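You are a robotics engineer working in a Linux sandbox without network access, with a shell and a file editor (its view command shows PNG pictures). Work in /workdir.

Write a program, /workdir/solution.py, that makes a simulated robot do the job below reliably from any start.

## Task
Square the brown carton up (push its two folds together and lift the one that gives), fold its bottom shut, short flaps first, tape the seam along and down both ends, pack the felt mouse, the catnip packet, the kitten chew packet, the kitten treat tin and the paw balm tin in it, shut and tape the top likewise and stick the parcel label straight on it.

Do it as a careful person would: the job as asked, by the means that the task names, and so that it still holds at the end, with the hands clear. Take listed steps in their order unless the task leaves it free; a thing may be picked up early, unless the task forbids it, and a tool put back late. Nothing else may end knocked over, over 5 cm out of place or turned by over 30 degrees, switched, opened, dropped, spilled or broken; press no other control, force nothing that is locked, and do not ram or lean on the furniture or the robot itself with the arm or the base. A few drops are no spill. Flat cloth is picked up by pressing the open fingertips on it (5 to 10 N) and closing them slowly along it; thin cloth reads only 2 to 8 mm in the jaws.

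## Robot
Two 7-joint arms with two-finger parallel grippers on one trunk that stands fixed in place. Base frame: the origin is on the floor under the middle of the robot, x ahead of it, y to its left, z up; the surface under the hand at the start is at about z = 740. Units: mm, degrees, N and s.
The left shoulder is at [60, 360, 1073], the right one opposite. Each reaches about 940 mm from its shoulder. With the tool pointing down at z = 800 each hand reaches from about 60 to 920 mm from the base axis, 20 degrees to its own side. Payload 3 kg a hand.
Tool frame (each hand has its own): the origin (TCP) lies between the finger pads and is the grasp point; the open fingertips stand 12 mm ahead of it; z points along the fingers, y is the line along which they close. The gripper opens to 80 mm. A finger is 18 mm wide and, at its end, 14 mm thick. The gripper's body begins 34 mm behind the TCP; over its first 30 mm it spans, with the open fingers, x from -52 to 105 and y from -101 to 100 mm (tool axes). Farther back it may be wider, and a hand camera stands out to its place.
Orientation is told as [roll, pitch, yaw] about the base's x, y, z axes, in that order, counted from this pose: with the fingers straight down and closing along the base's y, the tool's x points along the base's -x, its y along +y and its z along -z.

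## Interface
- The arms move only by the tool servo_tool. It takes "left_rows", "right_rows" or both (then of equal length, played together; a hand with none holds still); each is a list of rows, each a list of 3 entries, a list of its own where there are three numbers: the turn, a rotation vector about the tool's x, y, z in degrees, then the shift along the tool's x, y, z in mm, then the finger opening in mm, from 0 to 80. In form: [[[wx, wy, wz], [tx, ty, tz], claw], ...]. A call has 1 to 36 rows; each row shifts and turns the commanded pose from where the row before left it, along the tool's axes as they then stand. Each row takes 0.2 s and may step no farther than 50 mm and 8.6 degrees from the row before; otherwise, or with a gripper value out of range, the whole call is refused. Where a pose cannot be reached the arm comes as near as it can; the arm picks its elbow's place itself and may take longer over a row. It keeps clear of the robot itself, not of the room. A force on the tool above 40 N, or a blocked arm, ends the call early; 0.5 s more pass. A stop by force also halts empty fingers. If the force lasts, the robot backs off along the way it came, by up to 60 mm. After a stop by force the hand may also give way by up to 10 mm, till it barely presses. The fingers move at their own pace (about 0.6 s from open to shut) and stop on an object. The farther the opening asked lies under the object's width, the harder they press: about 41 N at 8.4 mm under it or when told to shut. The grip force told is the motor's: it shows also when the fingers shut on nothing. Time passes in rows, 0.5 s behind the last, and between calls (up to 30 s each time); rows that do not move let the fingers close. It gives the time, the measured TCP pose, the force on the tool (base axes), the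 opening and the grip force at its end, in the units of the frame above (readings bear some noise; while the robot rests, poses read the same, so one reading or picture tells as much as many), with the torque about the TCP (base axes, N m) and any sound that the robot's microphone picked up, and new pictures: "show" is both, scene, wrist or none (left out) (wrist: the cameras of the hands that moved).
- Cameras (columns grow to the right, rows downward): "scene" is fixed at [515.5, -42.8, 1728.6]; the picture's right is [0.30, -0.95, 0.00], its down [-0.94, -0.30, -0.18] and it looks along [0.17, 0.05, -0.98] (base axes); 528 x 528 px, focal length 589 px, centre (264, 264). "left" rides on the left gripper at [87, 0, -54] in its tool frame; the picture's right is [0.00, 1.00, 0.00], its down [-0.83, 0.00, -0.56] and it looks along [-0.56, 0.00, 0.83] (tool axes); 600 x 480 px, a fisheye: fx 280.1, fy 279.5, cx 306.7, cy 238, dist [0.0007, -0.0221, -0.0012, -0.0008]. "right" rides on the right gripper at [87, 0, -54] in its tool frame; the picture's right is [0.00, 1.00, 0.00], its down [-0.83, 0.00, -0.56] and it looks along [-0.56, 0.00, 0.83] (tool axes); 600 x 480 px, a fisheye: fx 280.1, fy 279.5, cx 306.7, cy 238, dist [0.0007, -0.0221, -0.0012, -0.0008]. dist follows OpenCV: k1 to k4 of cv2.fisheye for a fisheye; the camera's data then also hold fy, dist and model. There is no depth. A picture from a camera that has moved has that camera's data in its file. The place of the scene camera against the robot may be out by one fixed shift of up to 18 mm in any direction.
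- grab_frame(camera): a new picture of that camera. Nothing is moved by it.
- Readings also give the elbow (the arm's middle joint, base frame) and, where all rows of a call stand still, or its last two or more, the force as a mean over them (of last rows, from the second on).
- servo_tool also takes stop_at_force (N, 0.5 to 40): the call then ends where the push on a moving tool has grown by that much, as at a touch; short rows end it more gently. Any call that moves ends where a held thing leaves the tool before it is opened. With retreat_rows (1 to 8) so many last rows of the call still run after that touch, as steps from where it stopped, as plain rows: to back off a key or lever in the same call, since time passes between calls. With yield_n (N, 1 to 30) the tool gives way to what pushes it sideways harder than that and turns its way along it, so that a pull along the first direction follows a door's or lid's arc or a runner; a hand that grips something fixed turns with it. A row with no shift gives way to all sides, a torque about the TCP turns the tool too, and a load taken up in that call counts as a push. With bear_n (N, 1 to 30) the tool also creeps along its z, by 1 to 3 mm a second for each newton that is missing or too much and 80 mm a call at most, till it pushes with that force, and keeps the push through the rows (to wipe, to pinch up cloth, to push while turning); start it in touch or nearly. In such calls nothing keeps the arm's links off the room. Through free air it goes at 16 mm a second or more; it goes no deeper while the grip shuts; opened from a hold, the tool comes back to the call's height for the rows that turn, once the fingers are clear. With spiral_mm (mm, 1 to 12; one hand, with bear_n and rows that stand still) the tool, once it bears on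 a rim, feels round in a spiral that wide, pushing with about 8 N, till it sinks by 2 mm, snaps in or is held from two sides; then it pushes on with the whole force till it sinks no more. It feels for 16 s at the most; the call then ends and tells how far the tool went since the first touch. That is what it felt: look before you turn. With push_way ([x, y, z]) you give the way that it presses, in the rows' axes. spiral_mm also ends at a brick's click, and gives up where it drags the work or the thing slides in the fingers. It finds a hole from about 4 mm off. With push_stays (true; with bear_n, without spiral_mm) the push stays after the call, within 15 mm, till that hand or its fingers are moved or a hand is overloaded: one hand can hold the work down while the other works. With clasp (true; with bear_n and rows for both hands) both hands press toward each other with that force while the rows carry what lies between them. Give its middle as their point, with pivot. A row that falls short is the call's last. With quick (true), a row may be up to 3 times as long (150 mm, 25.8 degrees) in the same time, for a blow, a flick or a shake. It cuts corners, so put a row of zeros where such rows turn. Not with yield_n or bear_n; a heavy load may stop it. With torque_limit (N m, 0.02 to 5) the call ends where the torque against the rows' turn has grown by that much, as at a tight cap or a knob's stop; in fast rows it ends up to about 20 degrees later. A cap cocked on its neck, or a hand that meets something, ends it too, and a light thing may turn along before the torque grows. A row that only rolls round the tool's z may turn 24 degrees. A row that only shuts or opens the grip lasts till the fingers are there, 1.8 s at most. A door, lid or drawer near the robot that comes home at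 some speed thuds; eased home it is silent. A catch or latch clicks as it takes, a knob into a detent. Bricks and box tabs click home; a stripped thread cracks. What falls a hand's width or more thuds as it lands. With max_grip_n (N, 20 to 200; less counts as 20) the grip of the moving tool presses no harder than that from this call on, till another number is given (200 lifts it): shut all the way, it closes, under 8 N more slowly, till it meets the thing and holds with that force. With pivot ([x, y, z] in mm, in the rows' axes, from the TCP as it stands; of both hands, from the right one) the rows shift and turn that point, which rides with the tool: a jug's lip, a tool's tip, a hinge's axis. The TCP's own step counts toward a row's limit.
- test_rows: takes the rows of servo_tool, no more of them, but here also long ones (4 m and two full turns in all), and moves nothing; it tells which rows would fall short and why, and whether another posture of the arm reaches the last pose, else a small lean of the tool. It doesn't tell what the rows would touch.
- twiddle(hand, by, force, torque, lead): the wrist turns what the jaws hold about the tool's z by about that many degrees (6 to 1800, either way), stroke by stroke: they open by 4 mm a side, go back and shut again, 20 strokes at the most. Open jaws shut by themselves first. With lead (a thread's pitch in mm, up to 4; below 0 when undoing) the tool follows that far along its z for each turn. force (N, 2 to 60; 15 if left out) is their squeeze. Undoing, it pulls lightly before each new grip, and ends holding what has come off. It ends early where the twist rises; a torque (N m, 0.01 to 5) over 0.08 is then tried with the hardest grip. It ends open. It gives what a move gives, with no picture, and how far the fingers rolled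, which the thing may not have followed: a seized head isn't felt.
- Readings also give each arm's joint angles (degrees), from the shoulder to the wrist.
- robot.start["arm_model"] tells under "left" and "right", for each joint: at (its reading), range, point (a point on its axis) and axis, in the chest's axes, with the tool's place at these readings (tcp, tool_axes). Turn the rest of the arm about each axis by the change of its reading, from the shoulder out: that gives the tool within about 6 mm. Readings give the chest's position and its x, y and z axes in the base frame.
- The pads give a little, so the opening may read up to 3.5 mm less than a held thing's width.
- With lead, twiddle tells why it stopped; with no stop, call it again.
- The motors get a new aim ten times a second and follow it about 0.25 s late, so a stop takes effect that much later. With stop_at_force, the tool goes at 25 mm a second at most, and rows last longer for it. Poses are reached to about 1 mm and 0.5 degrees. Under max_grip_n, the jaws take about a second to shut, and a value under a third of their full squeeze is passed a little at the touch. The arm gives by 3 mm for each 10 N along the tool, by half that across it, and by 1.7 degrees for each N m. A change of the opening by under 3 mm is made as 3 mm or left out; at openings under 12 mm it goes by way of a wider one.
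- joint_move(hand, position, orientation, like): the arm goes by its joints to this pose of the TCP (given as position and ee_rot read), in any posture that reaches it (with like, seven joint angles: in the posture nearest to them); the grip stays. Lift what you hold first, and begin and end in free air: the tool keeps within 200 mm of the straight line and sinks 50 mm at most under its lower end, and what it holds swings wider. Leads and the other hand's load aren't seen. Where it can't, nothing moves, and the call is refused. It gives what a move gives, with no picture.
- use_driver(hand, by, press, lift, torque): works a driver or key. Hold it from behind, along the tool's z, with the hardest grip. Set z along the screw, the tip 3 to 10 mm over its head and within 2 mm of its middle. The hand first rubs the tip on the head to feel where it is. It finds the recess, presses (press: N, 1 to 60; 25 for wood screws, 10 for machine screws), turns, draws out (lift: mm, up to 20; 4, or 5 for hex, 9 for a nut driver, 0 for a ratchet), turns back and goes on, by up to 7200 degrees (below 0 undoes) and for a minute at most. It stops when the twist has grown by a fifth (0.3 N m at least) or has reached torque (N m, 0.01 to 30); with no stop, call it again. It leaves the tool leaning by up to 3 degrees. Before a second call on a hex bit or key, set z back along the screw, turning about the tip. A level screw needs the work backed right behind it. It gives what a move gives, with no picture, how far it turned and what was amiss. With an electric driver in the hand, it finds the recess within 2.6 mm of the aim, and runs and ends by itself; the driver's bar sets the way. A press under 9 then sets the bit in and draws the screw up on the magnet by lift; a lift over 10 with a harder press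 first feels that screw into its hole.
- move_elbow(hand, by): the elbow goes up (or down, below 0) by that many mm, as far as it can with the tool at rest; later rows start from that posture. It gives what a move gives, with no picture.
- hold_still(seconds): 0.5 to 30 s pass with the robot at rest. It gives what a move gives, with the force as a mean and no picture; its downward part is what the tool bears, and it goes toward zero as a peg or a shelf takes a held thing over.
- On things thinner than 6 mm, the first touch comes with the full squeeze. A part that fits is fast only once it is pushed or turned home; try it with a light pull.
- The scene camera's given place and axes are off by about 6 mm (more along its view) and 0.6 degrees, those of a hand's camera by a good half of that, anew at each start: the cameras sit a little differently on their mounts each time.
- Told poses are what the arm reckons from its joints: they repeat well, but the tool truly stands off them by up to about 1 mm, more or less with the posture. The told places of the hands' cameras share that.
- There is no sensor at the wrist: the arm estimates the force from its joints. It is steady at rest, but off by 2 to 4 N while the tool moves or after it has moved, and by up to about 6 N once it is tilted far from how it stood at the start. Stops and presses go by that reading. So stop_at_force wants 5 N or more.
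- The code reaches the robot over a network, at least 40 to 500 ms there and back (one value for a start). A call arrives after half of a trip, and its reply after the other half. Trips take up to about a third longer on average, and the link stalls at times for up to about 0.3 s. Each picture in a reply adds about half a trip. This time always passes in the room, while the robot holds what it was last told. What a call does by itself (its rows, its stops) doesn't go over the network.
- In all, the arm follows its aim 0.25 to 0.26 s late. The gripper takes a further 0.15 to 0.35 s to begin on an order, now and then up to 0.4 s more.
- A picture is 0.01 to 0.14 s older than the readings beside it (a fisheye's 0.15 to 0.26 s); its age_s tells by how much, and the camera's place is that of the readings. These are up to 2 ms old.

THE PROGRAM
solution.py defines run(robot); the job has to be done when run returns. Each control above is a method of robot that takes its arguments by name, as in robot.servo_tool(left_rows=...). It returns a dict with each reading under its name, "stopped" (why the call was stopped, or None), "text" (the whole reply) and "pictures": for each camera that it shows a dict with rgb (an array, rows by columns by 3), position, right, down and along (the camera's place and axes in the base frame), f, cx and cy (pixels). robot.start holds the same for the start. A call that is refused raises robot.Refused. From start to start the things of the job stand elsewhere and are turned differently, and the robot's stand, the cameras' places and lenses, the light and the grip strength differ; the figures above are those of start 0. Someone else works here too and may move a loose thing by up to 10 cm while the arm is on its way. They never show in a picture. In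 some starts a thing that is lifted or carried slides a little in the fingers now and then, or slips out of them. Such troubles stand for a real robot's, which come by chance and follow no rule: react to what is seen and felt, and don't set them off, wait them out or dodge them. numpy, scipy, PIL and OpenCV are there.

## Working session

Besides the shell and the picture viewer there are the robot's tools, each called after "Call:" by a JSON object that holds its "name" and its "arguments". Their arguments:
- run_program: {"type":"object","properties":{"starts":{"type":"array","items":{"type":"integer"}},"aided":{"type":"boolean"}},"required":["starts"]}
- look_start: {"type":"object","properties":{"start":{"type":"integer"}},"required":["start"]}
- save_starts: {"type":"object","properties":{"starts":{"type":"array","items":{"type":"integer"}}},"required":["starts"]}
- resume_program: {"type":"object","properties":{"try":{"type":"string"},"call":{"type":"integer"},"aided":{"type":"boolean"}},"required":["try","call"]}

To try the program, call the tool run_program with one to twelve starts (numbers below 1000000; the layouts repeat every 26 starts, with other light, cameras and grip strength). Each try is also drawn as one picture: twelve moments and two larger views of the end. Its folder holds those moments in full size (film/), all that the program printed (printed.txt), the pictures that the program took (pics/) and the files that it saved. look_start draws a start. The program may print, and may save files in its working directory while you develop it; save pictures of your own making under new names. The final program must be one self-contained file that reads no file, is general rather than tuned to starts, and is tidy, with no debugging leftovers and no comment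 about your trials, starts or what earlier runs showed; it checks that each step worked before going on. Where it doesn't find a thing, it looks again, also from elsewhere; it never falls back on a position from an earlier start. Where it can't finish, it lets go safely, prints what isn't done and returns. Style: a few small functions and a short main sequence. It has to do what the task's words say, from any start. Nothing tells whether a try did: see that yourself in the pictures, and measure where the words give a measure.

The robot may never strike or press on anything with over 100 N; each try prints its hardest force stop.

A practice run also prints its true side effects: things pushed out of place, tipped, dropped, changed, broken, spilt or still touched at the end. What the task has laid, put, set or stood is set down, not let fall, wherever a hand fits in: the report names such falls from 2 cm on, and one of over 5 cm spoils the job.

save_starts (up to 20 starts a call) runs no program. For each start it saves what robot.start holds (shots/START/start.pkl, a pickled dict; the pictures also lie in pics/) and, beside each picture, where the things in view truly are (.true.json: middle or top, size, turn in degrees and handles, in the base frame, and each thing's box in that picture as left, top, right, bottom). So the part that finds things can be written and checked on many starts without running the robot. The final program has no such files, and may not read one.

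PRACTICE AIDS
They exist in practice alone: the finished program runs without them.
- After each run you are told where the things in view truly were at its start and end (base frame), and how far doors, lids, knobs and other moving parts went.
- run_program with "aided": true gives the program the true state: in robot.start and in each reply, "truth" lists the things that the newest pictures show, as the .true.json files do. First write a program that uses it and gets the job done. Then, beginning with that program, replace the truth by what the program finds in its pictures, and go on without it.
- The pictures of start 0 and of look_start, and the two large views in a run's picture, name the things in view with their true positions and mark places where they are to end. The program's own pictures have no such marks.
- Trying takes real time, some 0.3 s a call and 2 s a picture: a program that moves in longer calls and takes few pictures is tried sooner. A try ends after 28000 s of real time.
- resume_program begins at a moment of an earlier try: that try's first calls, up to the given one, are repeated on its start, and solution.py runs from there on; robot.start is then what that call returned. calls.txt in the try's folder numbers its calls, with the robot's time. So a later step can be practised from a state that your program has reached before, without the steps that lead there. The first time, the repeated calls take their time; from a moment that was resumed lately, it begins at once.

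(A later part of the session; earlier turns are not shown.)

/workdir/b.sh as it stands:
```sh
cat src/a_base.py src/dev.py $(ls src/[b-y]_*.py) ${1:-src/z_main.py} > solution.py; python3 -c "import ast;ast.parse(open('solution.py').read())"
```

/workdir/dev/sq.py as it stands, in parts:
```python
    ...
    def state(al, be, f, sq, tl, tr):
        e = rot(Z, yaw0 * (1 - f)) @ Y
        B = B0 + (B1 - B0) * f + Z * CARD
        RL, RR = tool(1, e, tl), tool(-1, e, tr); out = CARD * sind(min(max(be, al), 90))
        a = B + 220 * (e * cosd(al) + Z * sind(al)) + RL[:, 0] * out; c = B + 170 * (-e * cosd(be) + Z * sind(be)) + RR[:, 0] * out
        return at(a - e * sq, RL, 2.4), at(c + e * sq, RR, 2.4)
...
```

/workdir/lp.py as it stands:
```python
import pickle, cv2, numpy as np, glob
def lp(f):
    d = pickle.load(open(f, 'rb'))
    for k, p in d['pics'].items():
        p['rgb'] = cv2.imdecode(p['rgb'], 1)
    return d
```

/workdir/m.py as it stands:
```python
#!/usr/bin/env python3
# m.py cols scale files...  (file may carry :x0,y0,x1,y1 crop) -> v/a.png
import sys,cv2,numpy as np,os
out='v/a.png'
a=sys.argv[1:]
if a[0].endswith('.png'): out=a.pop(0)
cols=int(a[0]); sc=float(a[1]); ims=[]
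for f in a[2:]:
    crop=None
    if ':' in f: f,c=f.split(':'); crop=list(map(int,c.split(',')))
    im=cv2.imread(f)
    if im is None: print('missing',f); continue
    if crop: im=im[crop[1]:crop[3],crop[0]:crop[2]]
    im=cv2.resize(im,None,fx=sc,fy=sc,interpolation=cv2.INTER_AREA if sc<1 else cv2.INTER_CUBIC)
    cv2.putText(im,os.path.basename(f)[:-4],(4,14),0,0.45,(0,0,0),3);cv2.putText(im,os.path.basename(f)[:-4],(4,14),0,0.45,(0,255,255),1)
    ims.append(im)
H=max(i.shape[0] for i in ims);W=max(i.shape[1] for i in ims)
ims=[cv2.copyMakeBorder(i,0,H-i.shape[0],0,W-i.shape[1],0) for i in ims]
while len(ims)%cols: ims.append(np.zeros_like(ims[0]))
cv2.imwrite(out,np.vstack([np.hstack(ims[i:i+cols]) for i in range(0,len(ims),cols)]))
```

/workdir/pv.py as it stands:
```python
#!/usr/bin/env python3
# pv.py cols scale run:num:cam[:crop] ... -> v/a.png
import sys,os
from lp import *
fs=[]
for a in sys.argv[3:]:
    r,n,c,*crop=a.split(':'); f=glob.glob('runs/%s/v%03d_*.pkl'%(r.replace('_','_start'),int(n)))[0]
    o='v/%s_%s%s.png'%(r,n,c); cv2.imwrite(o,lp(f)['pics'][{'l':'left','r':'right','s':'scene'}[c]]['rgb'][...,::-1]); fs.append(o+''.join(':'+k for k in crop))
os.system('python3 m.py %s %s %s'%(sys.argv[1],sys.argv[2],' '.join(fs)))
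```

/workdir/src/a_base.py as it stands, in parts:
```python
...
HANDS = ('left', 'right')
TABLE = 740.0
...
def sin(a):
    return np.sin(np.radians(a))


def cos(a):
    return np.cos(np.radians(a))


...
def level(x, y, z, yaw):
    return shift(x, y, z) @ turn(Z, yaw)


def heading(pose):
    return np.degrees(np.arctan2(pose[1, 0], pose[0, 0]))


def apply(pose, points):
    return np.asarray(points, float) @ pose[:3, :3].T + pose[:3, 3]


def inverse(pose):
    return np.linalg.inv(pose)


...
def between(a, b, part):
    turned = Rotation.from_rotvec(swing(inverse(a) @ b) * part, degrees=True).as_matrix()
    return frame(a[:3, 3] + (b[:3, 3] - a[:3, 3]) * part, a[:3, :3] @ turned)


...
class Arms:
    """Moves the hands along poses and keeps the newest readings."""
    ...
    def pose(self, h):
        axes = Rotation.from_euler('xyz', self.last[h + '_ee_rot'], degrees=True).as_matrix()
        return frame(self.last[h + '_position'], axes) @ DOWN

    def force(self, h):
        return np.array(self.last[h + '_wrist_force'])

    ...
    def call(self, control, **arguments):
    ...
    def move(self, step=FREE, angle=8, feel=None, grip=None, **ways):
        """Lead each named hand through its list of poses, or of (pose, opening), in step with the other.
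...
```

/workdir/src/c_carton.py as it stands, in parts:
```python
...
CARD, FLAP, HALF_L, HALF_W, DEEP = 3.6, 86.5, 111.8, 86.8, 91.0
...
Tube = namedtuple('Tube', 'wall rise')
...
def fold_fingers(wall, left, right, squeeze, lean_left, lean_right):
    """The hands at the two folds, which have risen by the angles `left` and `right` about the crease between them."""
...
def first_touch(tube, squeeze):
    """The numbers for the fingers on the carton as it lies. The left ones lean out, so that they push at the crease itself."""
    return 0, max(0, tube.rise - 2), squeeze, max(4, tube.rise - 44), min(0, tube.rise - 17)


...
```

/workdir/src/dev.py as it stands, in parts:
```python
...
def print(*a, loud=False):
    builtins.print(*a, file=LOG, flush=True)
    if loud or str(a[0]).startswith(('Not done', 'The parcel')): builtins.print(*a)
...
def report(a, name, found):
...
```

Call:
{"name": "run_program", "arguments": {"starts": [53,54,56,59,60,61], "aided": true}}

```text
start 53: the program ran to its end; ended at 1310 s after 614 calls; force stops 0; side effects: none; picture: runs/093_start53/film.png
truly, at the start (base frame, mm): brown carton middle [667.0, 25.0, 742.0], turned -110.0 degrees; felt mouse middle [661.0, 223.0, 762.0], turned 0.0 degrees; brown carton inside top [630.0, 39.0, 828.0], turned -110.0 degrees; catnip packet middle [836.0, 363.0, 766.0], turned -88.0 degrees; kitten chew packet middle [752.0, 365.0, 767.0], turned -93.0 degrees; kitten treat tin middle [836.0, 243.0, 771.0], turned -90.0 degrees; paw balm tin middle [756.0, 265.0, 764.0], turned -90.0 degrees; parcel label middle [583.0, 347.0, 825.0], turned -90.0 degrees; label feeder middle [609.0, 347.0, 787.0], turned -90.0 degrees; goods board middle [700.0, 305.0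, 745.0], turned -90.0 degrees; brown carton back top flap middle [691.0, -165.0, 752.0], turned to 0.0 degrees (shut 90.0, open 0.0); brown carton back wall middle [608.0, -134.0, 752.0], turned to 178.0 degrees (shut 90.0, open 0.0); brown carton back bottom flap middle [525.0, -103.0, 752.0], turned to 0.0 degrees (shut 90.0, open 0.0); brown carton front top flap middle [750.0, -5.0, 742.0], turned to 0.0 degrees (shut 90.0, open 0.0); brown carton right bottom flap middle [520.0, -128.0, 745.0], turned to -0.0 degrees (shut 90.0, open 0.0); brown carton left top flap middle [755.0, 20.0, 749.0], turned to 0.0 degrees (shut 90.0, open 0.0)
truly, at the end (base frame, mm): brown carton middle [603.0, -212.0, 787.0], turned 162.0 degrees; parcel label middle [613.0, -167.0, 835.0], turned -108.0 degrees; label feeder middle [609.0, 347.0, 787.0], turned -90.0 degrees; brown carton front top flap middle [617.0, -171.0, 833.0], turned to 90.2 degrees (shut 90.0, open 0.0); blue tape gun middle [687.0, -360.0, 779.0], turned 4.0 degrees; brown carton left top flap middle [692.0, -151.0, 829.0], turned to 89.9 degrees (shut 90.0, open 0.0); tape gun board middle [692.0, -360.0, 745.0], turned -88.0 degrees; goods board middle [700.0, 305.0, 745.0], turned -90.0 degrees; brown carton right top flap middle [562.0, -106.0, 829.0], turned to 89.9 degrees (shut 90.0, open 0.0); brown carton back top flap middle [638.0, -86.0, 833.0], turned to 90.2 degrees (shut 90.0, open 0.0); brown carton left wall middle [734.0, -163.0, 787.0], turned to 87.9 degrees (shut 90.0, open 0.0); brown carton right wall middle [521.0, -94.0, 787.0], turned to 87.9 degrees (shut 90.0, open 0.0)
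truly, parts that move: brown carton back top flap turns from 90 (shut) to 0 (open) degrees: 0 at the start, -35 to 90.3 on the way, 90.2 at the end; brown carton back wall turns from 90 (shut) to 0 (open) degrees: 178 at the start, 55.2 to 178 on the way, 92.1 at the end; brown carton back bottom flap turns from 90 (shut) to 0 (open) degrees: 0 at the start, -35.2 to 90.3 on the way, 90 at the end; brown carton front top flap turns from 90 (shut) to 0 (open) degrees: 0 at the start, -1.5 to 90.3 on the way, 90.2 at the end; brown carton right bottom flap turns from 90 (shut) to 0 (open) degrees: -0 at the start, -0 to 91 on the way, 89.7 at the end; brown carton left top flap turns from 90 (shut) to 0 (open) degrees: 0 at the start, -1.5 to 90.6 on the way, 89.9 at the end; brown carton left wall turns from 90 (shut) to 0 (open) degrees: 2 at the start, 2 to 124.8 on the way, 87.9 at the end; brown carton left bottom flap turns from 90 (shut) to 0 (open) degrees: 0 at the start, 0 to 91.2 on the way, 89.7 at the end
FAILED #91 t=218 stopped in row 6 (right hand): the held thing left the tool; the commanded pose is now the | move:148 < nudge:166 < take_gun:893 < shut_and_tape:998
FAILED #335 t=718 the kitten treat tin is not well in the fingers | pick:1208 < pack:1277
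FAILED #366 t=775 stopped in row 1 (left hand): the held thing left the tool; the commanded pose is now the  | move:148 < pick:1210 < pack:1277
FAILED #396 t=834 stopped in row 8 (left hand): the held thing left the tool; the commanded pose is now the  | move:148 < pick:1210 < pack:1277
peek labelled [ 627.  -128.6  -18.    -2. ] (array([ -1.4, -40.9,   0.7]), np.float64(0.0), 0) l F[-2.  -2.6 -1.8] w14.4 r F[-0.1  2.1 -0.5] w44.1
The parcel is done.

start 54: the program ran to its end; ended at 946 s after 500 calls; force stops 0; side effects: none; picture: runs/093_start54/film.png
truly, at the start (base frame, mm): brown carton middle [713.0, -43.0, 742.0], turned -108.0 degrees; felt mouse middle [664.0, 127.0, 762.0], turned -1.0 degrees; brown carton inside top [676.0, -31.0, 828.0], turned -108.0 degrees; catnip packet middle [841.0, 265.0, 766.0], turned -89.0 degrees; kitten chew packet middle [757.0, 268.0, 767.0], turned -94.0 degrees; kitten treat tin middle [839.0, 145.0, 771.0], turned -91.0 degrees; paw balm tin middle [760.0, 168.0, 764.0], turned -91.0 degrees; parcel label middle [587.0, 252.0, 825.0], turned -91.0 degrees; label feeder middle [613.0, 251.0, 787.0], turned -91.0 degrees; brown carton back wall middle [661.0, -205.0, 752.0], turned to 178.0 degrees (shut 90.0, open 0.0); brown carton back bottom flap middle [577.0, -177.0, 752.0], turned to 0.0 degrees (shut 90.0, open 0.0); brown carton right bottom flap middle [573.0, -203.0, 745.0], turned to -0.0 degrees (shut 90.0, open 0.0); goods board middle [704.0, 208.0, 745.0], turned -91.0 degrees; brown carton back top flap middle [746.0, -232.0, 752.0], turned to 0.0 degrees (shut 90.0, open 0.0); blue tape gun middle [687.0, -432.0, 779.0], turned 1.0 degrees; tea towel middle [450.0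, 652.0, 882.0], its own corners [[283.0, 765.0, 880.0], [285.0, 761.0, 882.0], [292.0, 762.0, 883.0], [296.0, 762.0, 886.0]], 27% lying open
truly, at the end (base frame, mm): brown carton middle [601.0, -216.0, 787.0], turned 160.0 degrees; parcel label middle [612.0, -172.0, 835.0], turned -110.0 degrees; brown carton front top flap middle [616.0, -175.0, 833.0], turned to 90.2 degrees (shut 90.0, open 0.0); label feeder middle [613.0, 251.0, 787.0], turned -91.0 degrees; blue tape gun middle [685.0, -431.0, 779.0], turned 2.0 degrees; brown carton left top flap middle [692.0, -158.0, 829.0], turned to 89.9 degrees (shut 90.0, open 0.0); tape gun board middle [692.0, -431.0, 745.0], turned -91.0 degrees; brown carton right top flap middle [564.0, -108.0, 829.0], turned to 89.9 degrees (shut 90.0, open 0.0); brown carton back top flap middle [640.0, -91.0, 833.0], turned to 90.2 degrees (shut 90.0, open 0.0); brown carton left wall middle [733.0, -171.0, 787.0], turned to 87.7 degrees (shut 90.0, open 0.0); goods board middle [704.0, 209.0, 745.0], turned -91.0 degrees; brown carton right wall middle [523.0, -95.0, 787.0], turned to 87.7 degrees (shut 90.0, open 0.0)
truly, parts that move: brown carton back wall turns from 90 (shut) to 0 (open) degrees: 178 at the start, 55.3 to 178 on the way, 92.3 at the end; brown carton back bottom flap turns from 90 (shut) to 0 (open) degrees: 0 at the start, -35.6 to 90.3 on the way, 90 at the end; brown carton right bottom flap turns from 90 (shut) to 0 (open) degrees: -0 at the start, -0 to 90.9 on the way, 89.7 at the end; brown carton back top flap turns from 90 (shut) to 0 (open) degrees: 0 at the start, -34.5 to 90.3 on the way, 90.2 at the end; brown carton left bottom flap turns from 90 (shut) to 0 (open) degrees: 0 at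 the start, 0 to 91 on the way, 89.7 at the end; brown carton right top flap turns from 90 (shut) to 0 (open) degrees: -0 at the start, -0.1 to 91.5 on the way, 89.9 at the end; brown carton right wall turns from 90 (shut) to 0 (open) degrees: 2 at the start, 2 to 124.7 on the way, 87.7 at the end; brown carton left wall turns from 90 (shut) to 0 (open) degrees: 2 at the start, 2 to 124.7 on the way, 87.7 at the end
peek labelled [ 627.4 -133.3  -20.    -2.4] (array([ -1.2, -41.6,   0.7]), np.float64(0.0), 0) l F[-1.   0.9 -1.2] w14.3 r F[-1.7  0.6 -0.6] w44.1
The parcel is done.

start 56: the program ran to its end; ended at 1159 s after 527 calls; force stops 0; side effects: none; picture: runs/093_start56/film.png
truly, at the start (base frame, mm): brown carton middle [627.0, -23.0, 742.0], turned -56.0 degrees; felt mouse middle [661.0, 173.0, 762.0], turned 0.0 degrees; brown carton inside top [594.0, -46.0, 828.0], turned -56.0 degrees; catnip packet middle [836.0, 313.0, 766.0], turned -88.0 degrees; kitten chew packet middle [752.0, 315.0, 767.0], turned -93.0 degrees; kitten treat tin middle [836.0, 193.0, 771.0], turned -90.0 degrees; paw balm tin middle [756.0, 215.0, 764.0], turned -90.0 degrees; parcel label middle [583.0, 297.0, 825.0], turned -90.0 degrees; brown carton back bottom flap middle [647.0, -214.0, 752.0], turned to 0.0 degrees (shut 90.0, open 0.0); brown carton right bottom flap middle [665.0, -233.0, 745.0], turned to -0.0 degrees (shut 90.0, open 0.0); brown carton back wall middle [721.0, -165.0, 752.0], turned to 178.0 degrees (shut 90.0, open 0.0); brown carton right wall middle [735.0, -186.0, 745.0], turned to 2.0 degrees (shut 90.0, open 0.0); label feeder middle [609.0, 297.0, 787.0], turned -90.0 degrees; brown carton back top flap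 middle [795.0, -115.0, 752.0], turned to 0.0 degrees (shut 90.0, open 0.0); brown carton front bottom flap middle [553.0, -73.0, 742.0], turned to 0.0 degrees (shut 90.0, open 0.0); brown carton right top flap middle [806.0, -138.0, 745.0], turned to -0.0 degrees (shut 90.0, open 0.0)
truly, at the end (base frame, mm): brown carton middle [602.0, -216.0, 787.0], turned 160.0 degrees; parcel label middle [614.0, -171.0, 835.0], turned -110.0 degrees; label feeder middle [609.0, 297.0, 787.0], turned -90.0 degrees; brown carton front top flap middle [617.0, -175.0, 833.0], turned to 90.2 degrees (shut 90.0, open 0.0); blue tape gun middle [663.0, -443.0, 779.0], turned 9.0 degrees; brown carton left top flap middle [693.0, -158.0, 829.0], turned to 89.9 degrees (shut 90.0, open 0.0); tape gun board middle [670.0, -444.0, 745.0], turned -84.0 degrees; brown carton right top flap middle [564.0, -108.0, 829.0], turned to 89.9 degrees (shut 90.0, open 0.0); goods board middle [700.0, 255.0, 745.0], turned -90.0 degrees; brown carton back top flap middle [640.0, -91.0, 833.0], turned to 90.2 degrees (shut 90.0, open 0.0); brown carton left wall middle [734.0, -171.0, 787.0], turned to 87.7 degrees (shut 90.0, open 0.0); tea towel middle [450.0, 702.0, 882.0], its own corners [[283.0, 815.0, 880.0], [285.0, 811.0, 882.0], [292.0, 812.0, 883.0], [296.0, 812.0, 886.0]], 27% lying open; brown carton right wall middle [523.0, -95.0, 787.0], turned to 87.7 degrees (shut 90.0, open 0.0)
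truly, parts that move: brown carton back bottom flap turns from 90 (shut) to 0 (open) degrees: 0 at the start, -35.5 to 90.3 on the way, 90 at the end; brown carton right bottom flap turns from 90 (shut) to 0 (open) degrees: -0 at the start, -0 to 91.3 on the way, 89.7 at the end; brown carton back wall turns from 90 (shut) to 0 (open) degrees: 178 at the start, 55.3 to 178 on the way, 92.3 at the end; brown carton right wall turns from 90 (shut) to 0 (open) degrees: 2 at the start, 2 to 124.7 on the way, 87.7 at the end; brown carton back top flap turns from 90 (shut) to 0 (open) degrees: 0 at the start, -35 to 90.3 on the way, 90.2 at the end; brown carton front bottom flap turns from 90 (shut) to 0 (open) degrees: 0 at the start, -1.5 to 90.3 on the way, 90 at the end; brown carton right top flap turns from 90 (shut) to 0 (open) degrees: -0 at the start, -0.7 to 90.8 on the way, 89.9 at the end; brown carton left top flap turns from 90 (shut) to 0 (open) degrees: 0 at the start, -1.1 to 90.6 on the way, 89.9 at the end
FAILED #202 t=456 the felt mouse is not well in the fingers | pick:1208 < pack:1277
peek labelled [ 628.4 -133.3  -20.    -2.4] (array([ -0.6, -40.3,   0.7]), np.float64(0.0), 0) l F[-1.1  2.3 -3.3] w14.4 r F[ 0.9  0.1 -0.7] w43.9
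The parcel is done.

start 59: the program ran to its end; ended at 1190 s after 545 calls; force stops 0; side effects: none; picture: runs/093_start59/film.png
truly, at the start (base frame, mm): felt mouse middle [661.0, 223.0, 762.0], turned 0.0 degrees; brown carton inside top [666.0, 23.0, 828.0], turned -95.0 degrees; catnip packet middle [836.0, 363.0, 766.0], turned -88.0 degrees; kitten chew packet middle [752.0, 365.0, 767.0], turned -93.0 degrees; kitten treat tin middle [836.0, 243.0, 771.0], turned -90.0 degrees; paw balm tin middle [756.0, 265.0, 764.0], turned -90.0 degrees; parcel label middle [583.0, 347.0, 825.0], turned -90.0 degrees; label feeder middle [609.0, 347.0, 787.0], turned -90.0 degrees; goods board middle [700.0, 305.0, 745.0], turned -90.0 degrees; brown carton back bottom flap middle [604.0, -142.0, 752.0], turned to 0.0 degrees (shut 90.0, open 0.0); brown carton right bottom flap middle [605.0, -168.0, 745.0], turned to -0.0 degrees (shut 90.0, open 0.0); brown carton front bottom flap middle [617.0, 27.0, 742.0], turned to 0.0 degrees (shut 90.0, open 0.0); brown carton left bottom flap middle [623.0, 52.0, 749.0], turned to 0.0 degrees (shut 90.0, open 0.0); brown carton back wall middle [692.0, -150.0, 752.0], turned to 178.0 degrees (shut 90.0, open 0.0)
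truly, at the end (base frame, mm): brown carton middle [603.0, -214.0, 787.0], turned 160.0 degrees; parcel label middle [583.0, 347.0, 825.0], turned -90.0 degrees; label feeder middle [609.0, 347.0, 787.0], turned -90.0 degrees; blue tape gun middle [665.0, -381.0, 779.0], turned -10.0 degrees; brown carton front top flap middle [618.0, -174.0, 833.0], turned to 90.2 degrees (shut 90.0, open 0.0); tape gun board middle [675.0, -382.0, 745.0], turned -104.0 degrees; brown carton left top flap middle [694.0, -157.0, 829.0], turned to 89.9 degrees (shut 90.0, open 0.0); goods board middle [700.0, 305.0, 745.0], turned -90.0 degrees; brown carton right top flap middle [566.0, -107.0, 829.0], turned to 89.9 degrees (shut 90.0, open 0.0); brown carton back top flap middle [642.0, -90.0, 833.0], turned to 90.2 degrees (shut 90.0, open 0.0); brown carton left wall middle [735.0, -170.0, 787.0], turned to 87.7 degrees (shut 90.0, open 0.0); brown carton right wall middle [525.0, -93.0, 787.0], turned to 87.7 degrees (shut 90.0, open 0.0)
truly, parts that move: brown carton back bottom flap turns from 90 (shut) to 0 (open) degrees: 0 at the start, -34.5 to 90.3 on the way, 90 at the end; brown carton right bottom flap turns from 90 (shut) to 0 (open) degrees: -0 at the start, -0 to 91.2 on the way, 89.7 at the end; brown carton front bottom flap turns from 90 (shut) to 0 (open) degrees: 0 at the start, -1.5 to 90.3 on the way, 90 at the end; brown carton left bottom flap turns from 90 (shut) to 0 (open) degrees: 0 at the start, 0 to 91.4 on the way, 89.7 at the end; brown carton back wall turns from 90 (shut) to 0 (open) degrees: 178 at the start, 55.7 to 178 on the way, 92.3 at the end; brown carton left wall turns from 90 (shut) to 0 (open) degrees: 2 at the start, 2 to 124.3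 on the way, 87.7 at the end; brown carton right top flap turns from 90 (shut) to 0 (open) degrees: -0 at the start, -1 to 90.7 on the way, 89.9 at the end; brown carton right wall turns from 90 (shut) to 0 (open) degrees: 2 at the start, 2 to 124.3 on the way, 87.7 at the end
FAILED #447 t=972 the hand met something on its way to the label | take_label:1315 < label_box:1365
FAILED #462 t=1006 the hand met something on its way to the label | take_label:1315 < label_box:1365
FAILED #477 t=1040 the hand met something on its way to the label | take_label:1315 < label_box:1365
FAILED #492 t=1072 the hand met something on its way to the label | take_label:1315 < label_box:1365
FAILED #507 t=1106 the hand met something on its way to the label | take_label:1315 < label_box:1365
FAILED #522 t=1140 the hand met something on its way to the label | take_label:1315 < label_box:1365
FAILED #537 t=1172 the hand met something on its way to the label | take_label:1315 < label_box:1365
Not done: stick the label on.

start 60: the program ran to its end; ended at 348 s after 142 calls; force stops 0; side effects: none; picture: runs/093_start60/film.png
truly, at the start (base frame, mm): brown carton middle [739.0, 27.0, 742.0], turned -111.0 degrees; felt mouse middle [711.0, 223.0, 762.0], turned 0.0 degrees; brown carton inside top [702.0, 41.0, 828.0], turned -111.0 degrees; catnip packet middle [886.0, 363.0, 766.0], turned -88.0 degrees; kitten chew packet middle [802.0, 365.0, 767.0], turned -93.0 degrees; kitten treat tin middle [886.0, 243.0, 771.0], turned -90.0 degrees; paw balm tin middle [806.0, 265.0, 764.0], turned -90.0 degrees; parcel label middle [633.0, 347.0, 825.0], turned -90.0 degrees; brown carton back bottom flap middle [596.0, -100.0, 752.0], turned to 0.0 degrees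 (shut 90.0, open 0.0); brown carton right bottom flap middle [591.0, -125.0, 745.0], turned to -0.0 degrees (shut 90.0, open 0.0); brown carton back wall middle [679.0, -132.0, 752.0], turned to 178.0 degrees (shut 90.0, open 0.0); brown carton back top flap middle [762.0, -163.0, 752.0], turned to 0.0 degrees (shut 90.0, open 0.0); label feeder middle [659.0, 347.0, 787.0], turned -90.0 degrees; brown carton front bottom flap middle [656.0, 59.0, 742.0], turned to 0.0 degrees (shut 90.0, open 0.0); brown carton left bottom flap middle [669.0, 81.0, 749.0], turned to 0.0 degrees (shut 90.0, open 0.0); brown carton left wall middle [748.0, 51.0, 749.0], turned to 2.0 degrees (shut 90.0, open 0.0)
truly, at the end (base frame, mm): brown carton middle [668.0, -94.0, 742.0], turned -90.0 degrees; felt mouse middle [711.0, 223.0, 762.0], turned 0.0 degrees; brown carton inside top [628.0, -94.0, 828.0], turned -90.0 degrees; catnip packet middle [886.0, 363.0, 766.0], turned -88.0 degrees; kitten chew packet middle [802.0, 365.0, 767.0], turned -93.0 degrees; kitten treat tin middle [886.0, 243.0, 771.0], turned -90.0 degrees; paw balm tin middle [806.0, 265.0, 764.0], turned -90.0 degrees; parcel label middle [633.0, 347.0, 825.0], turned -90.0 degrees; label feeder middle [659.0, 347.0, 787.0], turned -90.0 degrees; brown carton back bottom flap middle [578.0, -260.0, 782.0], turned to 0.2 degrees (shut 90.0, open 0.0); brown carton back wall middle [667.0, -261.0, 782.0], turned to 167.8 degrees (shut 90.0, open 0.0); brown carton right bottom flap middle [582.0, -287.0, 760.0], turned to -0.0 degrees (shut 90.0, open 0.0); brown carton back top flap middle [756.0, -261.0, 782.0], turned to 0.1 degrees (shut 90.0, open 0.0); goods board middle [750.0, 305.0, 745.0], turned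 -90.0 degrees; blue tape gun middle [831.0, -402.0, 779.0], turned 10.0 degrees; tape gun board middle [835.0, -400.0, 745.0], turned -82.0 degrees
truly, parts that move: brown carton back bottom flap turns from 90 (shut) to 0 (open) degrees: 0 at the start, 0 to 0.2 on the way, 0.2 at the end; brown carton right bottom flap turns from 90 (shut) to 0 (open) degrees: -0 at the start, -0 to -0 on the way, -0 at the end; brown carton back wall turns from 90 (shut) to 0 (open) degrees: 178 at the start, 143.6 to 178 on the way, 167.8 at the end; brown carton back top flap turns from 90 (shut) to 0 (open) degrees: 0 at the start, 0 to 0.1 on the way, 0.1 at the end; brown carton front bottom flap turns from 90 (shut) to 0 (open) degrees: 0 at the start, 0 to 0.8 on the way, 0.8 at the end; brown carton left bottom flap turns from 90 (shut) to 0 (open) degrees: 0 at the start, -0.1 to 0 on the way, -0.1 at the end; brown carton left wall turns from 90 (shut) to 0 (open) degrees: 2 at the start, 2 to 36.4 on the way, 12.2 at the end; brown carton right top flap turns from 90 (shut) to 0 (open) degrees: -0 at the start, -0 to -0 on the way, 0 at the end
FAILED #37 t=106 the flap is not in the fingers | pinch_flap:651 < stand_bottom_up:695
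FAILED #53 t=144 the flap is not in the fingers | pinch_flap:651 < stand_bottom_up:695
FAILED #69 t=184 the flap is not in the fingers | pinch_flap:651 < stand_bottom_up:695
FAILED #85 t=222 the flap is not in the fingers | pinch_flap:651 < stand_bottom_up:695
FAILED #101 t=260 the flap is not in the fingers | pinch_flap:651 < stand_bottom_up:695
FAILED #117 t=298 the flap is not in the fingers | pinch_flap:651 < stand_bottom_up:695
FAILED #133 t=336 the flap is not in the fingers | pinch_flap:651 < stand_bottom_up:695
Not done: stand it bottom up, shut and tape its bottom, lay it over, stand it upright, pack the felt mouse, pack the catnip packet, pack the kitten chew packet, pack the kitten treat tin, pack the paw balm tin, shut and tape its top, stick the label on.

start 61: the program ran to its end; ended at 983 s after 501 calls; force stops 0; side effects: none; picture: runs/093_start61/film.png
truly, at the start (base frame, mm): brown carton middle [729.0, 42.0, 742.0], turned -104.0 degrees; felt mouse middle [711.0, 223.0, 762.0], turned 0.0 degrees; brown carton inside top [691.0, 52.0, 828.0], turned -104.0 degrees; catnip packet middle [886.0, 363.0, 766.0], turned -88.0 degrees; kitten chew packet middle [802.0, 365.0, 767.0], turned -93.0 degrees; kitten treat tin middle [886.0, 243.0, 771.0], turned -90.0 degrees; paw balm tin middle [806.0, 265.0, 764.0], turned -90.0 degrees; parcel label middle [633.0, 347.0, 825.0], turned -90.0 degrees; ironing board middle [400.0, 750.0, 439.0], turned 0.0 degrees; tea towel middle [500.0, 752.0, 882.0], its own corners [[333.0, 865.0, 880.0], [335.0, 861.0, 882.0], [342.0, 862.0, 883.0], [346.0, 862.0, 886.0]], 27% lying open; brown carton back bottom flap middle [602.0, -101.0, 752.0], turned to 0.0 degrees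 (shut 90.0, open 0.0); brown carton right bottom flap middle [600.0, -126.0, 745.0], turned to -0.0 degrees (shut 90.0, open 0.0); brown carton back wall middle [689.0, -122.0, 752.0], turned to 178.0 degrees (shut 90.0, open 0.0); brown carton back top flap middle [775.0, -144.0, 752.0], turned to 0.0 degrees (shut 90.0, open 0.0); brown carton front bottom flap middle [643.0, 64.0, 742.0], turned to 0.0 degrees (shut 90.0, open 0.0); brown carton left bottom flap middle [653.0, 87.0, 749.0], turned to 0.0 degrees (shut 90.0, open 0.0)
truly, at the end (base frame, mm): brown carton middle [601.0, -216.0, 787.0], turned 160.0 degrees; parcel label middle [607.0, -194.0, 835.0], turned -109.0 degrees; label feeder middle [660.0, 347.0, 787.0], turned -90.0 degrees; brown carton front top flap middle [616.0, -176.0, 833.0], turned to 90.2 degrees (shut 90.0, open 0.0); brown carton left top flap middle [692.0, -158.0, 829.0], turned to 89.9 degrees (shut 90.0, open 0.0); blue tape gun middle [757.0, -401.0, 779.0], turned 0.0 degrees; brown carton right top flap middle [564.0, -109.0, 829.0], turned to 89.9 degrees (shut 90.0, open 0.0); tape gun board middle [764.0, -401.0, 745.0], turned -94.0 degrees; goods board middle [750.0, 305.0, 745.0], turned -90.0 degrees; brown carton back top flap middle [639.0, -91.0, 833.0], turned to 90.2 degrees (shut 90.0, open 0.0); brown carton left wall middle [733.0, -171.0, 787.0], turned to 87.7 degrees (shut 90.0, open 0.0); brown carton right wall middle [523.0, -96.0, 787.0], turned to 87.7 degrees (shut 90.0, open 0.0); tea towel middle [500.0, 752.0, 882.0], its own corners [[333.0, 865.0, 880.0], [335.0, 861.0, 882.0], [342.0, 862.0, 883.0], [346.0, 862.0, 886.0]], 27% lying open
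truly, parts that move: brown carton back bottom flap turns from 90 (shut) to 0 (open) degrees: 0 at the start, -34.9 to 90.3 on the way, 90 at the end; brown carton right bottom flap turns from 90 (shut) to 0 (open) degrees: -0 at the start, -0 to 91.9 on the way, 89.7 at the end; brown carton back wall turns from 90 (shut) to 0 (open) degrees: 178 at the start, 56.1 to 178 on the way, 92.3 at the end; brown carton back top flap turns from 90 (shut) to 0 (open) degrees: 0 at the start, -35.1 to 90.3 on the way, 90.2 at the end; brown carton front bottom flap turns from 90 (shut) to 0 (open) degrees: 0 at the start, -1.5 to 90.3 on the way, 90 at the end; brown carton left bottom flap turns from 90 (shut) to 0 (open) degrees: 0 at the start, 0 to 91.8 on the way, 89.7 at the end; brown carton left wall turns from 90 (shut) to 0 (open) degrees: 2 at the start, 2 to 123.9 on the way, 87.7 at the end; brown carton right top flap turns from 90 (shut) to 0 (open) degrees: -0 at the start, -1.5 to 92.1 on the way, 89.9 at the end
peek labelled [ 627.6 -133.4  -20.    -2.2] (array([  1.4, -64. ,   0.7]), np.float64(1.0), 1) l F[-0.1 -2.2 -0.8] w14.3 r F[ 0.2 -0.6 -0.7] w44.0
The parcel is done.
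```

```bash
cd /workdir && sed -n '1,/FAILED #53/p' runs/093_start60/log.txt | cut -c1-220; echo; for s in 59 61 53; do sed -n '/stick the label on/,$p' runs/093_start$s/log.txt | head -14 | cut -c1-200; echo; done
```

```text
STEP #0 t=0 look round
  cal {'left': array([-3.4,  1.2,  6.2]), 'right': array([-1.8, -2.6, -1.3])}
SEE 1 #7 t=5 label [632.2 345.7  -0.5] q0.43 err [-0.8 -1.3] 
SEE 2 #8 t=5 tape gun [ 976.2 -425.8   10.5] q0.30 err [-3.2  0. ] 
STEP #9 t=5 square the carton up
   tube search 2 (array([738. ,  27.7, -20.6,  87.8]), np.float64(0.19606312576544183))
SEE 3 #12 t=12 lying carton [738.   27.7 -20.6  87.8] q0.20 err [-1.   0.7  0.4] 
   room [9, 61] 16
   way [0. 0. 0.]
SEE 4 #15 t=27 lying carton [739.7  27.1 -20.4  87.8] q0.16 err [0.7 0.1 0.6] 
   room [9, 60] 17
seat 4.0 #18 t=33 l[782.1 142.8 754. ] F[ 1.8 -1.3  0.7] w50
seat 4.0 #20 t=37 r[ 638.  -244.2  755.7] F[ 0.1  0.  -0.5] w50
   tube search 73 (array([559.6, 131.2,  -0.6,  21. ]), np.float64(0.1368671570969868))
SEE 5 #30 t=71 lying carton [559.6 131.2  -0.6  21. ] q0.14 err [-108.4  225.2   -0.6] 
STEP #30 t=71 stand it bottom up
   tube search 69.00434385383485 (array([560.4, 134.2,  -0.6,  21.9]), np.float64(0.1326008411205677))
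SEE 6 #33 t=84 lying carton [560.4 134.2  -0.6  21.9] q0.13 err [-107.6  228.2   -0.6] 
   #34 tight left [  29  -18   27  169 -120   68   71] jump
FAILED #37 t=106 the flap is not in the fingers | pinch_flap:651 < stand_bottom_up:695
end #37 t=106 l[453.1  72.4 902.7] F[ 0.1 -2.9  1.3] w0 q[  28   19   26  152 -128   90   77] r[ 639.3 -340.1 1059.8] F[ 0.  -0.3 -0.1] w80 q[-16   6  19 113  -2  61   3]
SEE 7 #40 t=106 failed None q0.00 err  
While trying to stand it bottom up: the flap is not in the fingers.
STEP #46 t=118 stand it bottom up
   tube search 69.00434385383485 (array([559.2, 131.9,  -0.8,  19.5]), np.float64(0.1401255648536359))
SEE 8 #49 t=121 lying carton [559.2 131.9  -0.8  19.5] q0.14 err [-108.8  225.9   -0.8] 
   #50 tight left [  40  -18   16  170 -122   70   70] jump
FAILED #53 t=144 the flap is not in the fingers | pinch_flap:651 < stand_bottom_up:695

STEP #440 t=951 stick the label on
SEE 52 #443 t=960 label [582.2 346.4  -0.3] q0.43 err [-0.8 -0.6] 
   #447 NOTE the left forearm leant on something, up to 13 N
   #447 NOTE stopped in row 5 (left hand): the arm was blocked (forearm on something outside); the commanded pose is now the measured one
FAILED #447 t=972 the hand met something on its way to the label | take_label:1315 < label_box:1365
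end #447 t=972 l[507.9 346.6 834.4] F[ 2.4 -1.  -0.2] w41 q[ -98   76   72  155 -142   53  -14] r[ 681.  -399.4 1001.6] F[-0.2 -0.9 -0.3] w80 q[-37  20  37 107 -14  58 -84]
SEE 53 #450 t=972 failed None q0.00 err  
While trying to stick the label on: the hand met something on its way to the label.
   #452 NOTE the left forearm leant on something, up to 4 N
   #453 NOTE the left forearm leant on something, up to 6 N
STEP #455 t=990 stick the label on
SEE 54 #458 t=995 label [582.3 346.8  -0.5] q0.44 err [-0.7 -0.2] 
   #462 NOTE the left forearm leant on something, up to 13 N
   #462 NOTE stopped in row 6 (left hand): the arm was blocked (forearm on something outside); the commanded pose is now the measured one

STEP #460 t=892 stick the label on
SEE 58 #463 t=899 label [633.6 346.   -0.4] q0.43 err [ 0.6 -1. ] 
pinch #468 t=911 l[585.1 345.8 843.1] F[-5.6 -3.3 13.5] w6
pinch #469 t=912 l[585.1 345.9 843.1] F[-5.2 -3.3 13.5] w6
pinch #470 t=913 l[585.2 345.9 843.1] F[-5.1 -3.3 13.5] w6
pinch #471 t=914 l[594.  346.5 856.8] F[-0.4 -3.1 -1.2] w0
pinch #472 t=916 l[600.4 346.6 874.4] F[-0.8 -2.6 -2.6] w0
pinch #473 t=919 l[629.9 345.9 929.9] F[-0.5 -2.9 -2.1] w0
SEE 59 #477 t=922 carton [ 618.3 -154.2  -19.8   -2.9   90.    90.3   89.4   90. ] q0.17 err [ -9.6 -20.1   0.2  -0.3] bt90 fb90 ft90 lb89 lt90 
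held -0.2 #485 t=944 l[ 564.7 -179.1  865.8] F[ 0.9 -2.1 -1.3] w0 q[   7   54   49   98 -104   42    5] r[ 648.1 -210.4  850.6] F[ 2.2 -2.4  2.6] w44 q[ -26   49   45   94  -20   71 -136]
dabbed #492 t=969 l[ 619.6  151.9 1015.1] F[ 0.1 -2.2 -0.8] w14 q[-51  15  64 132 -73   6 -31] r[ 558.6 -179.   854. ] F[ 0.  -1.  -1.2] w44 q[ -27   26   45  130  -32   35 -118]
peek labelled [ 627.6 -133.4  -20.    -2.2] (array([  1.4, -64. ,   0.7]), np.float64(1.0), 1) l F[-0.1 -2.2 -0.8] w14.3 r F[ 0.2 -0.6 -0.7] w44.0
SEE 60 #494 t=970 labelled None q0.00 err  
SEE 61 #495 t=970 label on the carton [ 607.6 -193.7  -19.4] q0.44 err [0.6 0.3] 

STEP #573 t=1204 stick the label on
SEE 77 #576 t=1213 label [582.6 346.5  -0.2] q0.45 err [-0.4 -0.5] 
   #580 NOTE the left forearm leant on something, up to 20 N
pinch #581 t=1227 l[535.1 346.5 840.8] F[ 0.5 -0.2  5.2] w8
pinch #582 t=1228 l[535.2 346.5 840.9] F[0.7 0.2 5.4] w7
pinch #583 t=1230 l[535.2 346.5 841. ] F[0.7 0.  5.4] w7
   #584 NOTE stopped in row 4 (left hand): the held thing left the tool; the commanded pose is now the measured one
pinch #584 t=1231 l[542.8 346.9 857.3] F[ 0.7 -3.3 -1.9] w0
pinch #585 t=1233 l[549.8 346.5 875.2] F[-1.4 -0.8 -0.5] w0
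pinch #586 t=1236 l[579.4 346.4 929.7] F[ 0.4 -2.  -1.1] w0
SEE 78 #590 t=1241 carton [ 628.7 -129.1  -18.9   -2.4   90.2   89.5   88.8   89.7] q0.18 err [ 0.7  1.4 -0.9 -0.4] bt90 ft90 lt90 rb89 rt90 
held -0.8 #598 t=1265 l[ 575.1 -155.2  861.8] F[-1.4 -0.6 -4.2] w0 q[ -10   77   74  102 -122   64   -3] r[ 659.9 -184.2  850.1] F[-1.  -0.2  4.4] w44 q[ -21   52   44   88  -20   74 -136]
dabbed #605 t=1292 l[ 620.4  177.1 1012.8] F[-2.1 -2.9 -1.6] w14 q[ -69   69   94  133 -106   53  -31] r[ 568.8 -156.   854.1] F[-0.1  0.2 -0.4] w44 q[ -23   28   44  126  -32   38 -118]
peek labelled [ 627.  -128.6  -18.    -2. ] (array([ -1.4, -40.9,   0.7]), np.float64(0.0), 0) l F[-2.  -2.6 -1.8] w14.4 r F[-0.1  2.1 -0.5] w44.1
```

```bash
cd /workdir && python3 pv.py 3 0.7 093_60:4:l 093_60:4:r 093_60:5:r 093_61:59:r 093_59:53:s 093_60:7:s; sed -n 19,30p runs/093_start60/calls.txt | cut -c1-160; ls runs/093_start60/film; cat kin.py | head -60
```

```text
19 34.3 s servo_tool
20 37.1 s servo_tool
21 45.0 s servo_tool
22 52.8 s servo_tool
23 60.1 s servo_tool
24 62.1 s servo_tool
25 63.6 s servo_tool
26 66.4 s servo_tool
27 68.1 s servo_tool
28 71.1 s servo_tool
29 71.2 s grab_frame
30 71.5 s grab_frame
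00_0s.png
01_27s.png
02_53s.png
03_71s.png
04_106s.png
05_139s.png
06_153s.png
07_185s.png
08_223s.png
09_261s.png
10_299s.png
11_348s.png
import numpy as np, pickle
from scipy.spatial.transform import Rotation as Rot
AM=pickle.load(open('/workdir/shots/0/start.pkl','rb'))['arm_model']
CH=np.array([0,0,1073.])
def skew(a): return np.array([[0,-a[2],a[1]],[a[2],0,-a[0]],[-a[1],a[0],0]])
class Arm:
    def __init__(s,h):
        m=AM[h]; s.at=np.array(m['at']); s.rng=np.array(m['range']); s.pt=np.array(m['point'])+CH; s.ax=np.array(m['axis']); s.ax/=np.linalg.norm(s.ax,axis=1)[:,None]
        s.tcp=np.array(m['tcp'])+CH; u,_,vt=np.linalg.svd(np.array(m['tool_axes']).T); s.R=u@vt; s.K=[skew(a) for a in s.ax]; s.K2=[k@k for k in s.K]
    def fk(s,q):
        R=np.eye(3);t=np.zeros(3);P=[];A=[]
        for i,d in enumerate(np.radians(q-s.at)):
            P.append(R@s.pt[i]+t);A.append(R@s.ax[i])
            E=np.eye(3)+np.sin(d)*s.K[i]+(1-np.cos(d))*s.K2[i]
            t=t+R@(s.pt[i]-E@s.pt[i]);R=R@E
        return R@s.tcp+t,R@s.R,np.array(P),np.array(A)
    def ik(s,p,R,q0,it=60,centre=0.0):
        q=np.array(q0,float); mid=s.rng.mean(1); half=(s.rng[:,1]-s.rng[:,0])/2
        for k in range(it):
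            a,B,P,A=s.fk(q); e=np.r_[(p-a)/300,Rot.from_matrix(R@B.T).as_rotvec()]
            if np.linalg.norm(e)<2e-4 and (centre==0 or k>it-10): break
            J=np.vstack([np.cross(A,a-P).T/300,A.T]); Ji=J.T@np.linalg.inv(J@J.T+1e-4*np.eye(6))
            dq=Ji@e
            if centre and k<it-10: dq+=(np.eye(7)-Ji@J)@(-centre*((q-mid)/half)**5)
            dq=np.degrees(dq); dq*=min(1,15/(np.abs(dq).max()+1e-9)); q=np.clip(q+dq,s.rng[:,0],s.rng[:,1])
        a,B,P,A=s.fk(q)
        return q,np.linalg.norm(p-a)+300*Rot.from_matrix(R@B.T).magnitude()
    def margin(s,q): return min((q-s.rng[:,0]).min(),(s.rng[:,1]-q).min())
ARM={h:Arm(h) for h in ('left','right')}
if __name__=='__main__':
    print(ARM['left'].fk(np.array([11.2, 46.9, 11.5, 100.0, -14.8, 34.7, -58.5]))[:2]); print(ARM['right'].fk(np.array([3.2, 38.7, 0.7, 112.5, -1.1, 28.5, -85.3]))[:2])
```

View /workdir/v/a.png

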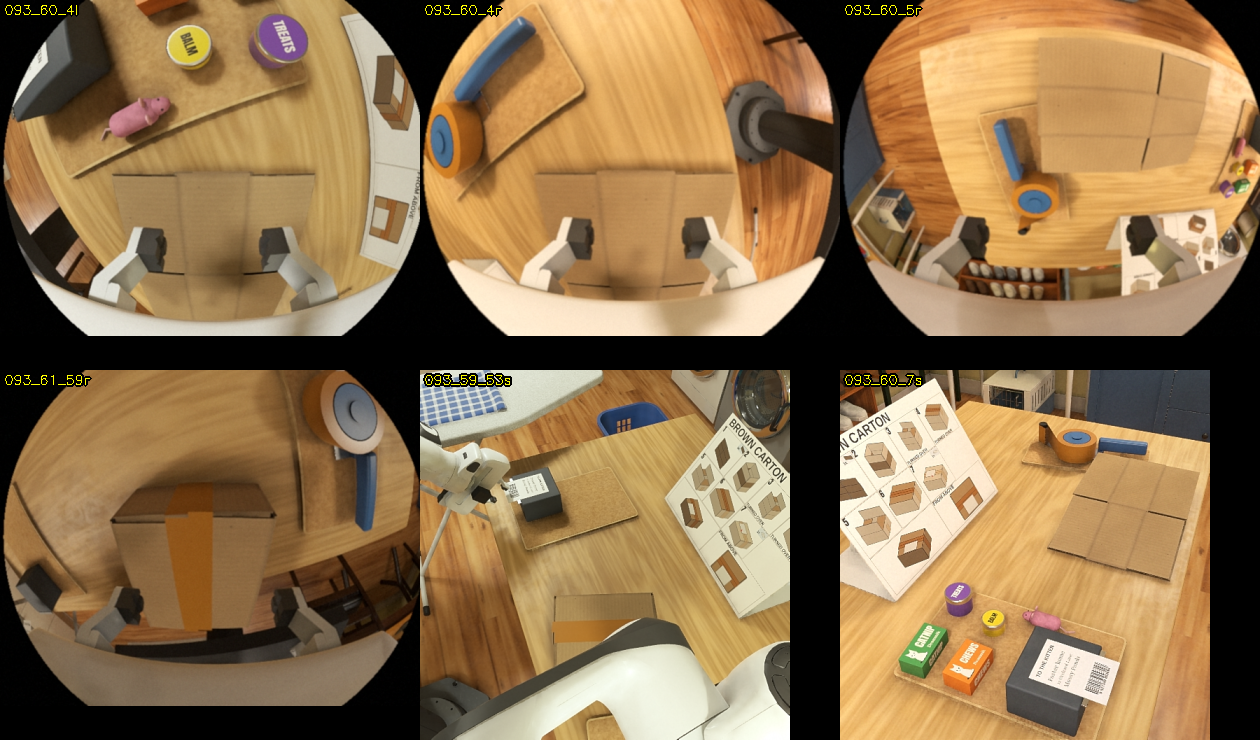

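```bash
cd /workdir; cat > t_y.py <<'E'
def run(robot):
    arms = Arms(robot); arms.claw = dict(left=50, right=50)
    tube = Tube(level(739.7, 27.1, TABLE, -20.4), 2.2); goal = level(660, -105, TABLE, 0)
    keys = ((0, 0, 0, 0, -2, 4, -15), (7, 0, 0, 0, 11, 4, -15), (10, 0, 0, 4, 12, 4, -10), (6, 0, 0, 10, 10, 4, -3), (7, 0, 0, 20, 8, 4, 0),
            (8, 0.4, 2, 35, 7, 4, 0), (10, 1, 2, 50, 4, 5, 0), (10, 1, 25, 60, 2, 15, 5))
    states = np.vstack([np.linspace(a[1:], b[1:], b[0] + 1)[1:] for a, b in zip(keys, keys[1:])])
    poses = [fold_fingers(between(tube.wall, goal, state[0]), *np.maximum(state[1:], first_touch(tube, -2))) for state in states]
    cuts = (0, 7, 17, 23, 30, 34, 36, 38, 41, 44, 48, 53)
    for a, b in zip(cuts, cuts[1:]):
        arms.move(**{h: [pose[h] for pose in poses[a:b]] for h in HANDS})
        for c in ('scene', 'left', 'right'): arms.call('grab_frame', camera=c)
        T = SEEN['truth']; c = T['brown carton']; rise = [e['now'] if 'back' not in k else 180 - e['now'] for k, e in T.items() if k.endswith('wall')][0]
        W = level(*c['centre'][:2], TABLE, c['yaw'] + 90)
        R = apply(W, (0, -110 - 170 * cos(rise), CARD + 170 * sin(rise))); L = apply(W, (0, 110, CARD))
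        print(states[b - 1], 'rise', rise, 'z', c['centre'][2], 'yaw', round(heading(W) - heading(between(tube.wall, goal, states[b - 1][0]))), 'R', apply(inverse(arms.pose('right')), R), 'L', apply(inverse(arms.pose('left')), L), arms.force('left'), arms.force('right'), loud=True)
        report(arms, 'x', None)
E
sh b.sh t_y.py
```

```text
(no output)
```

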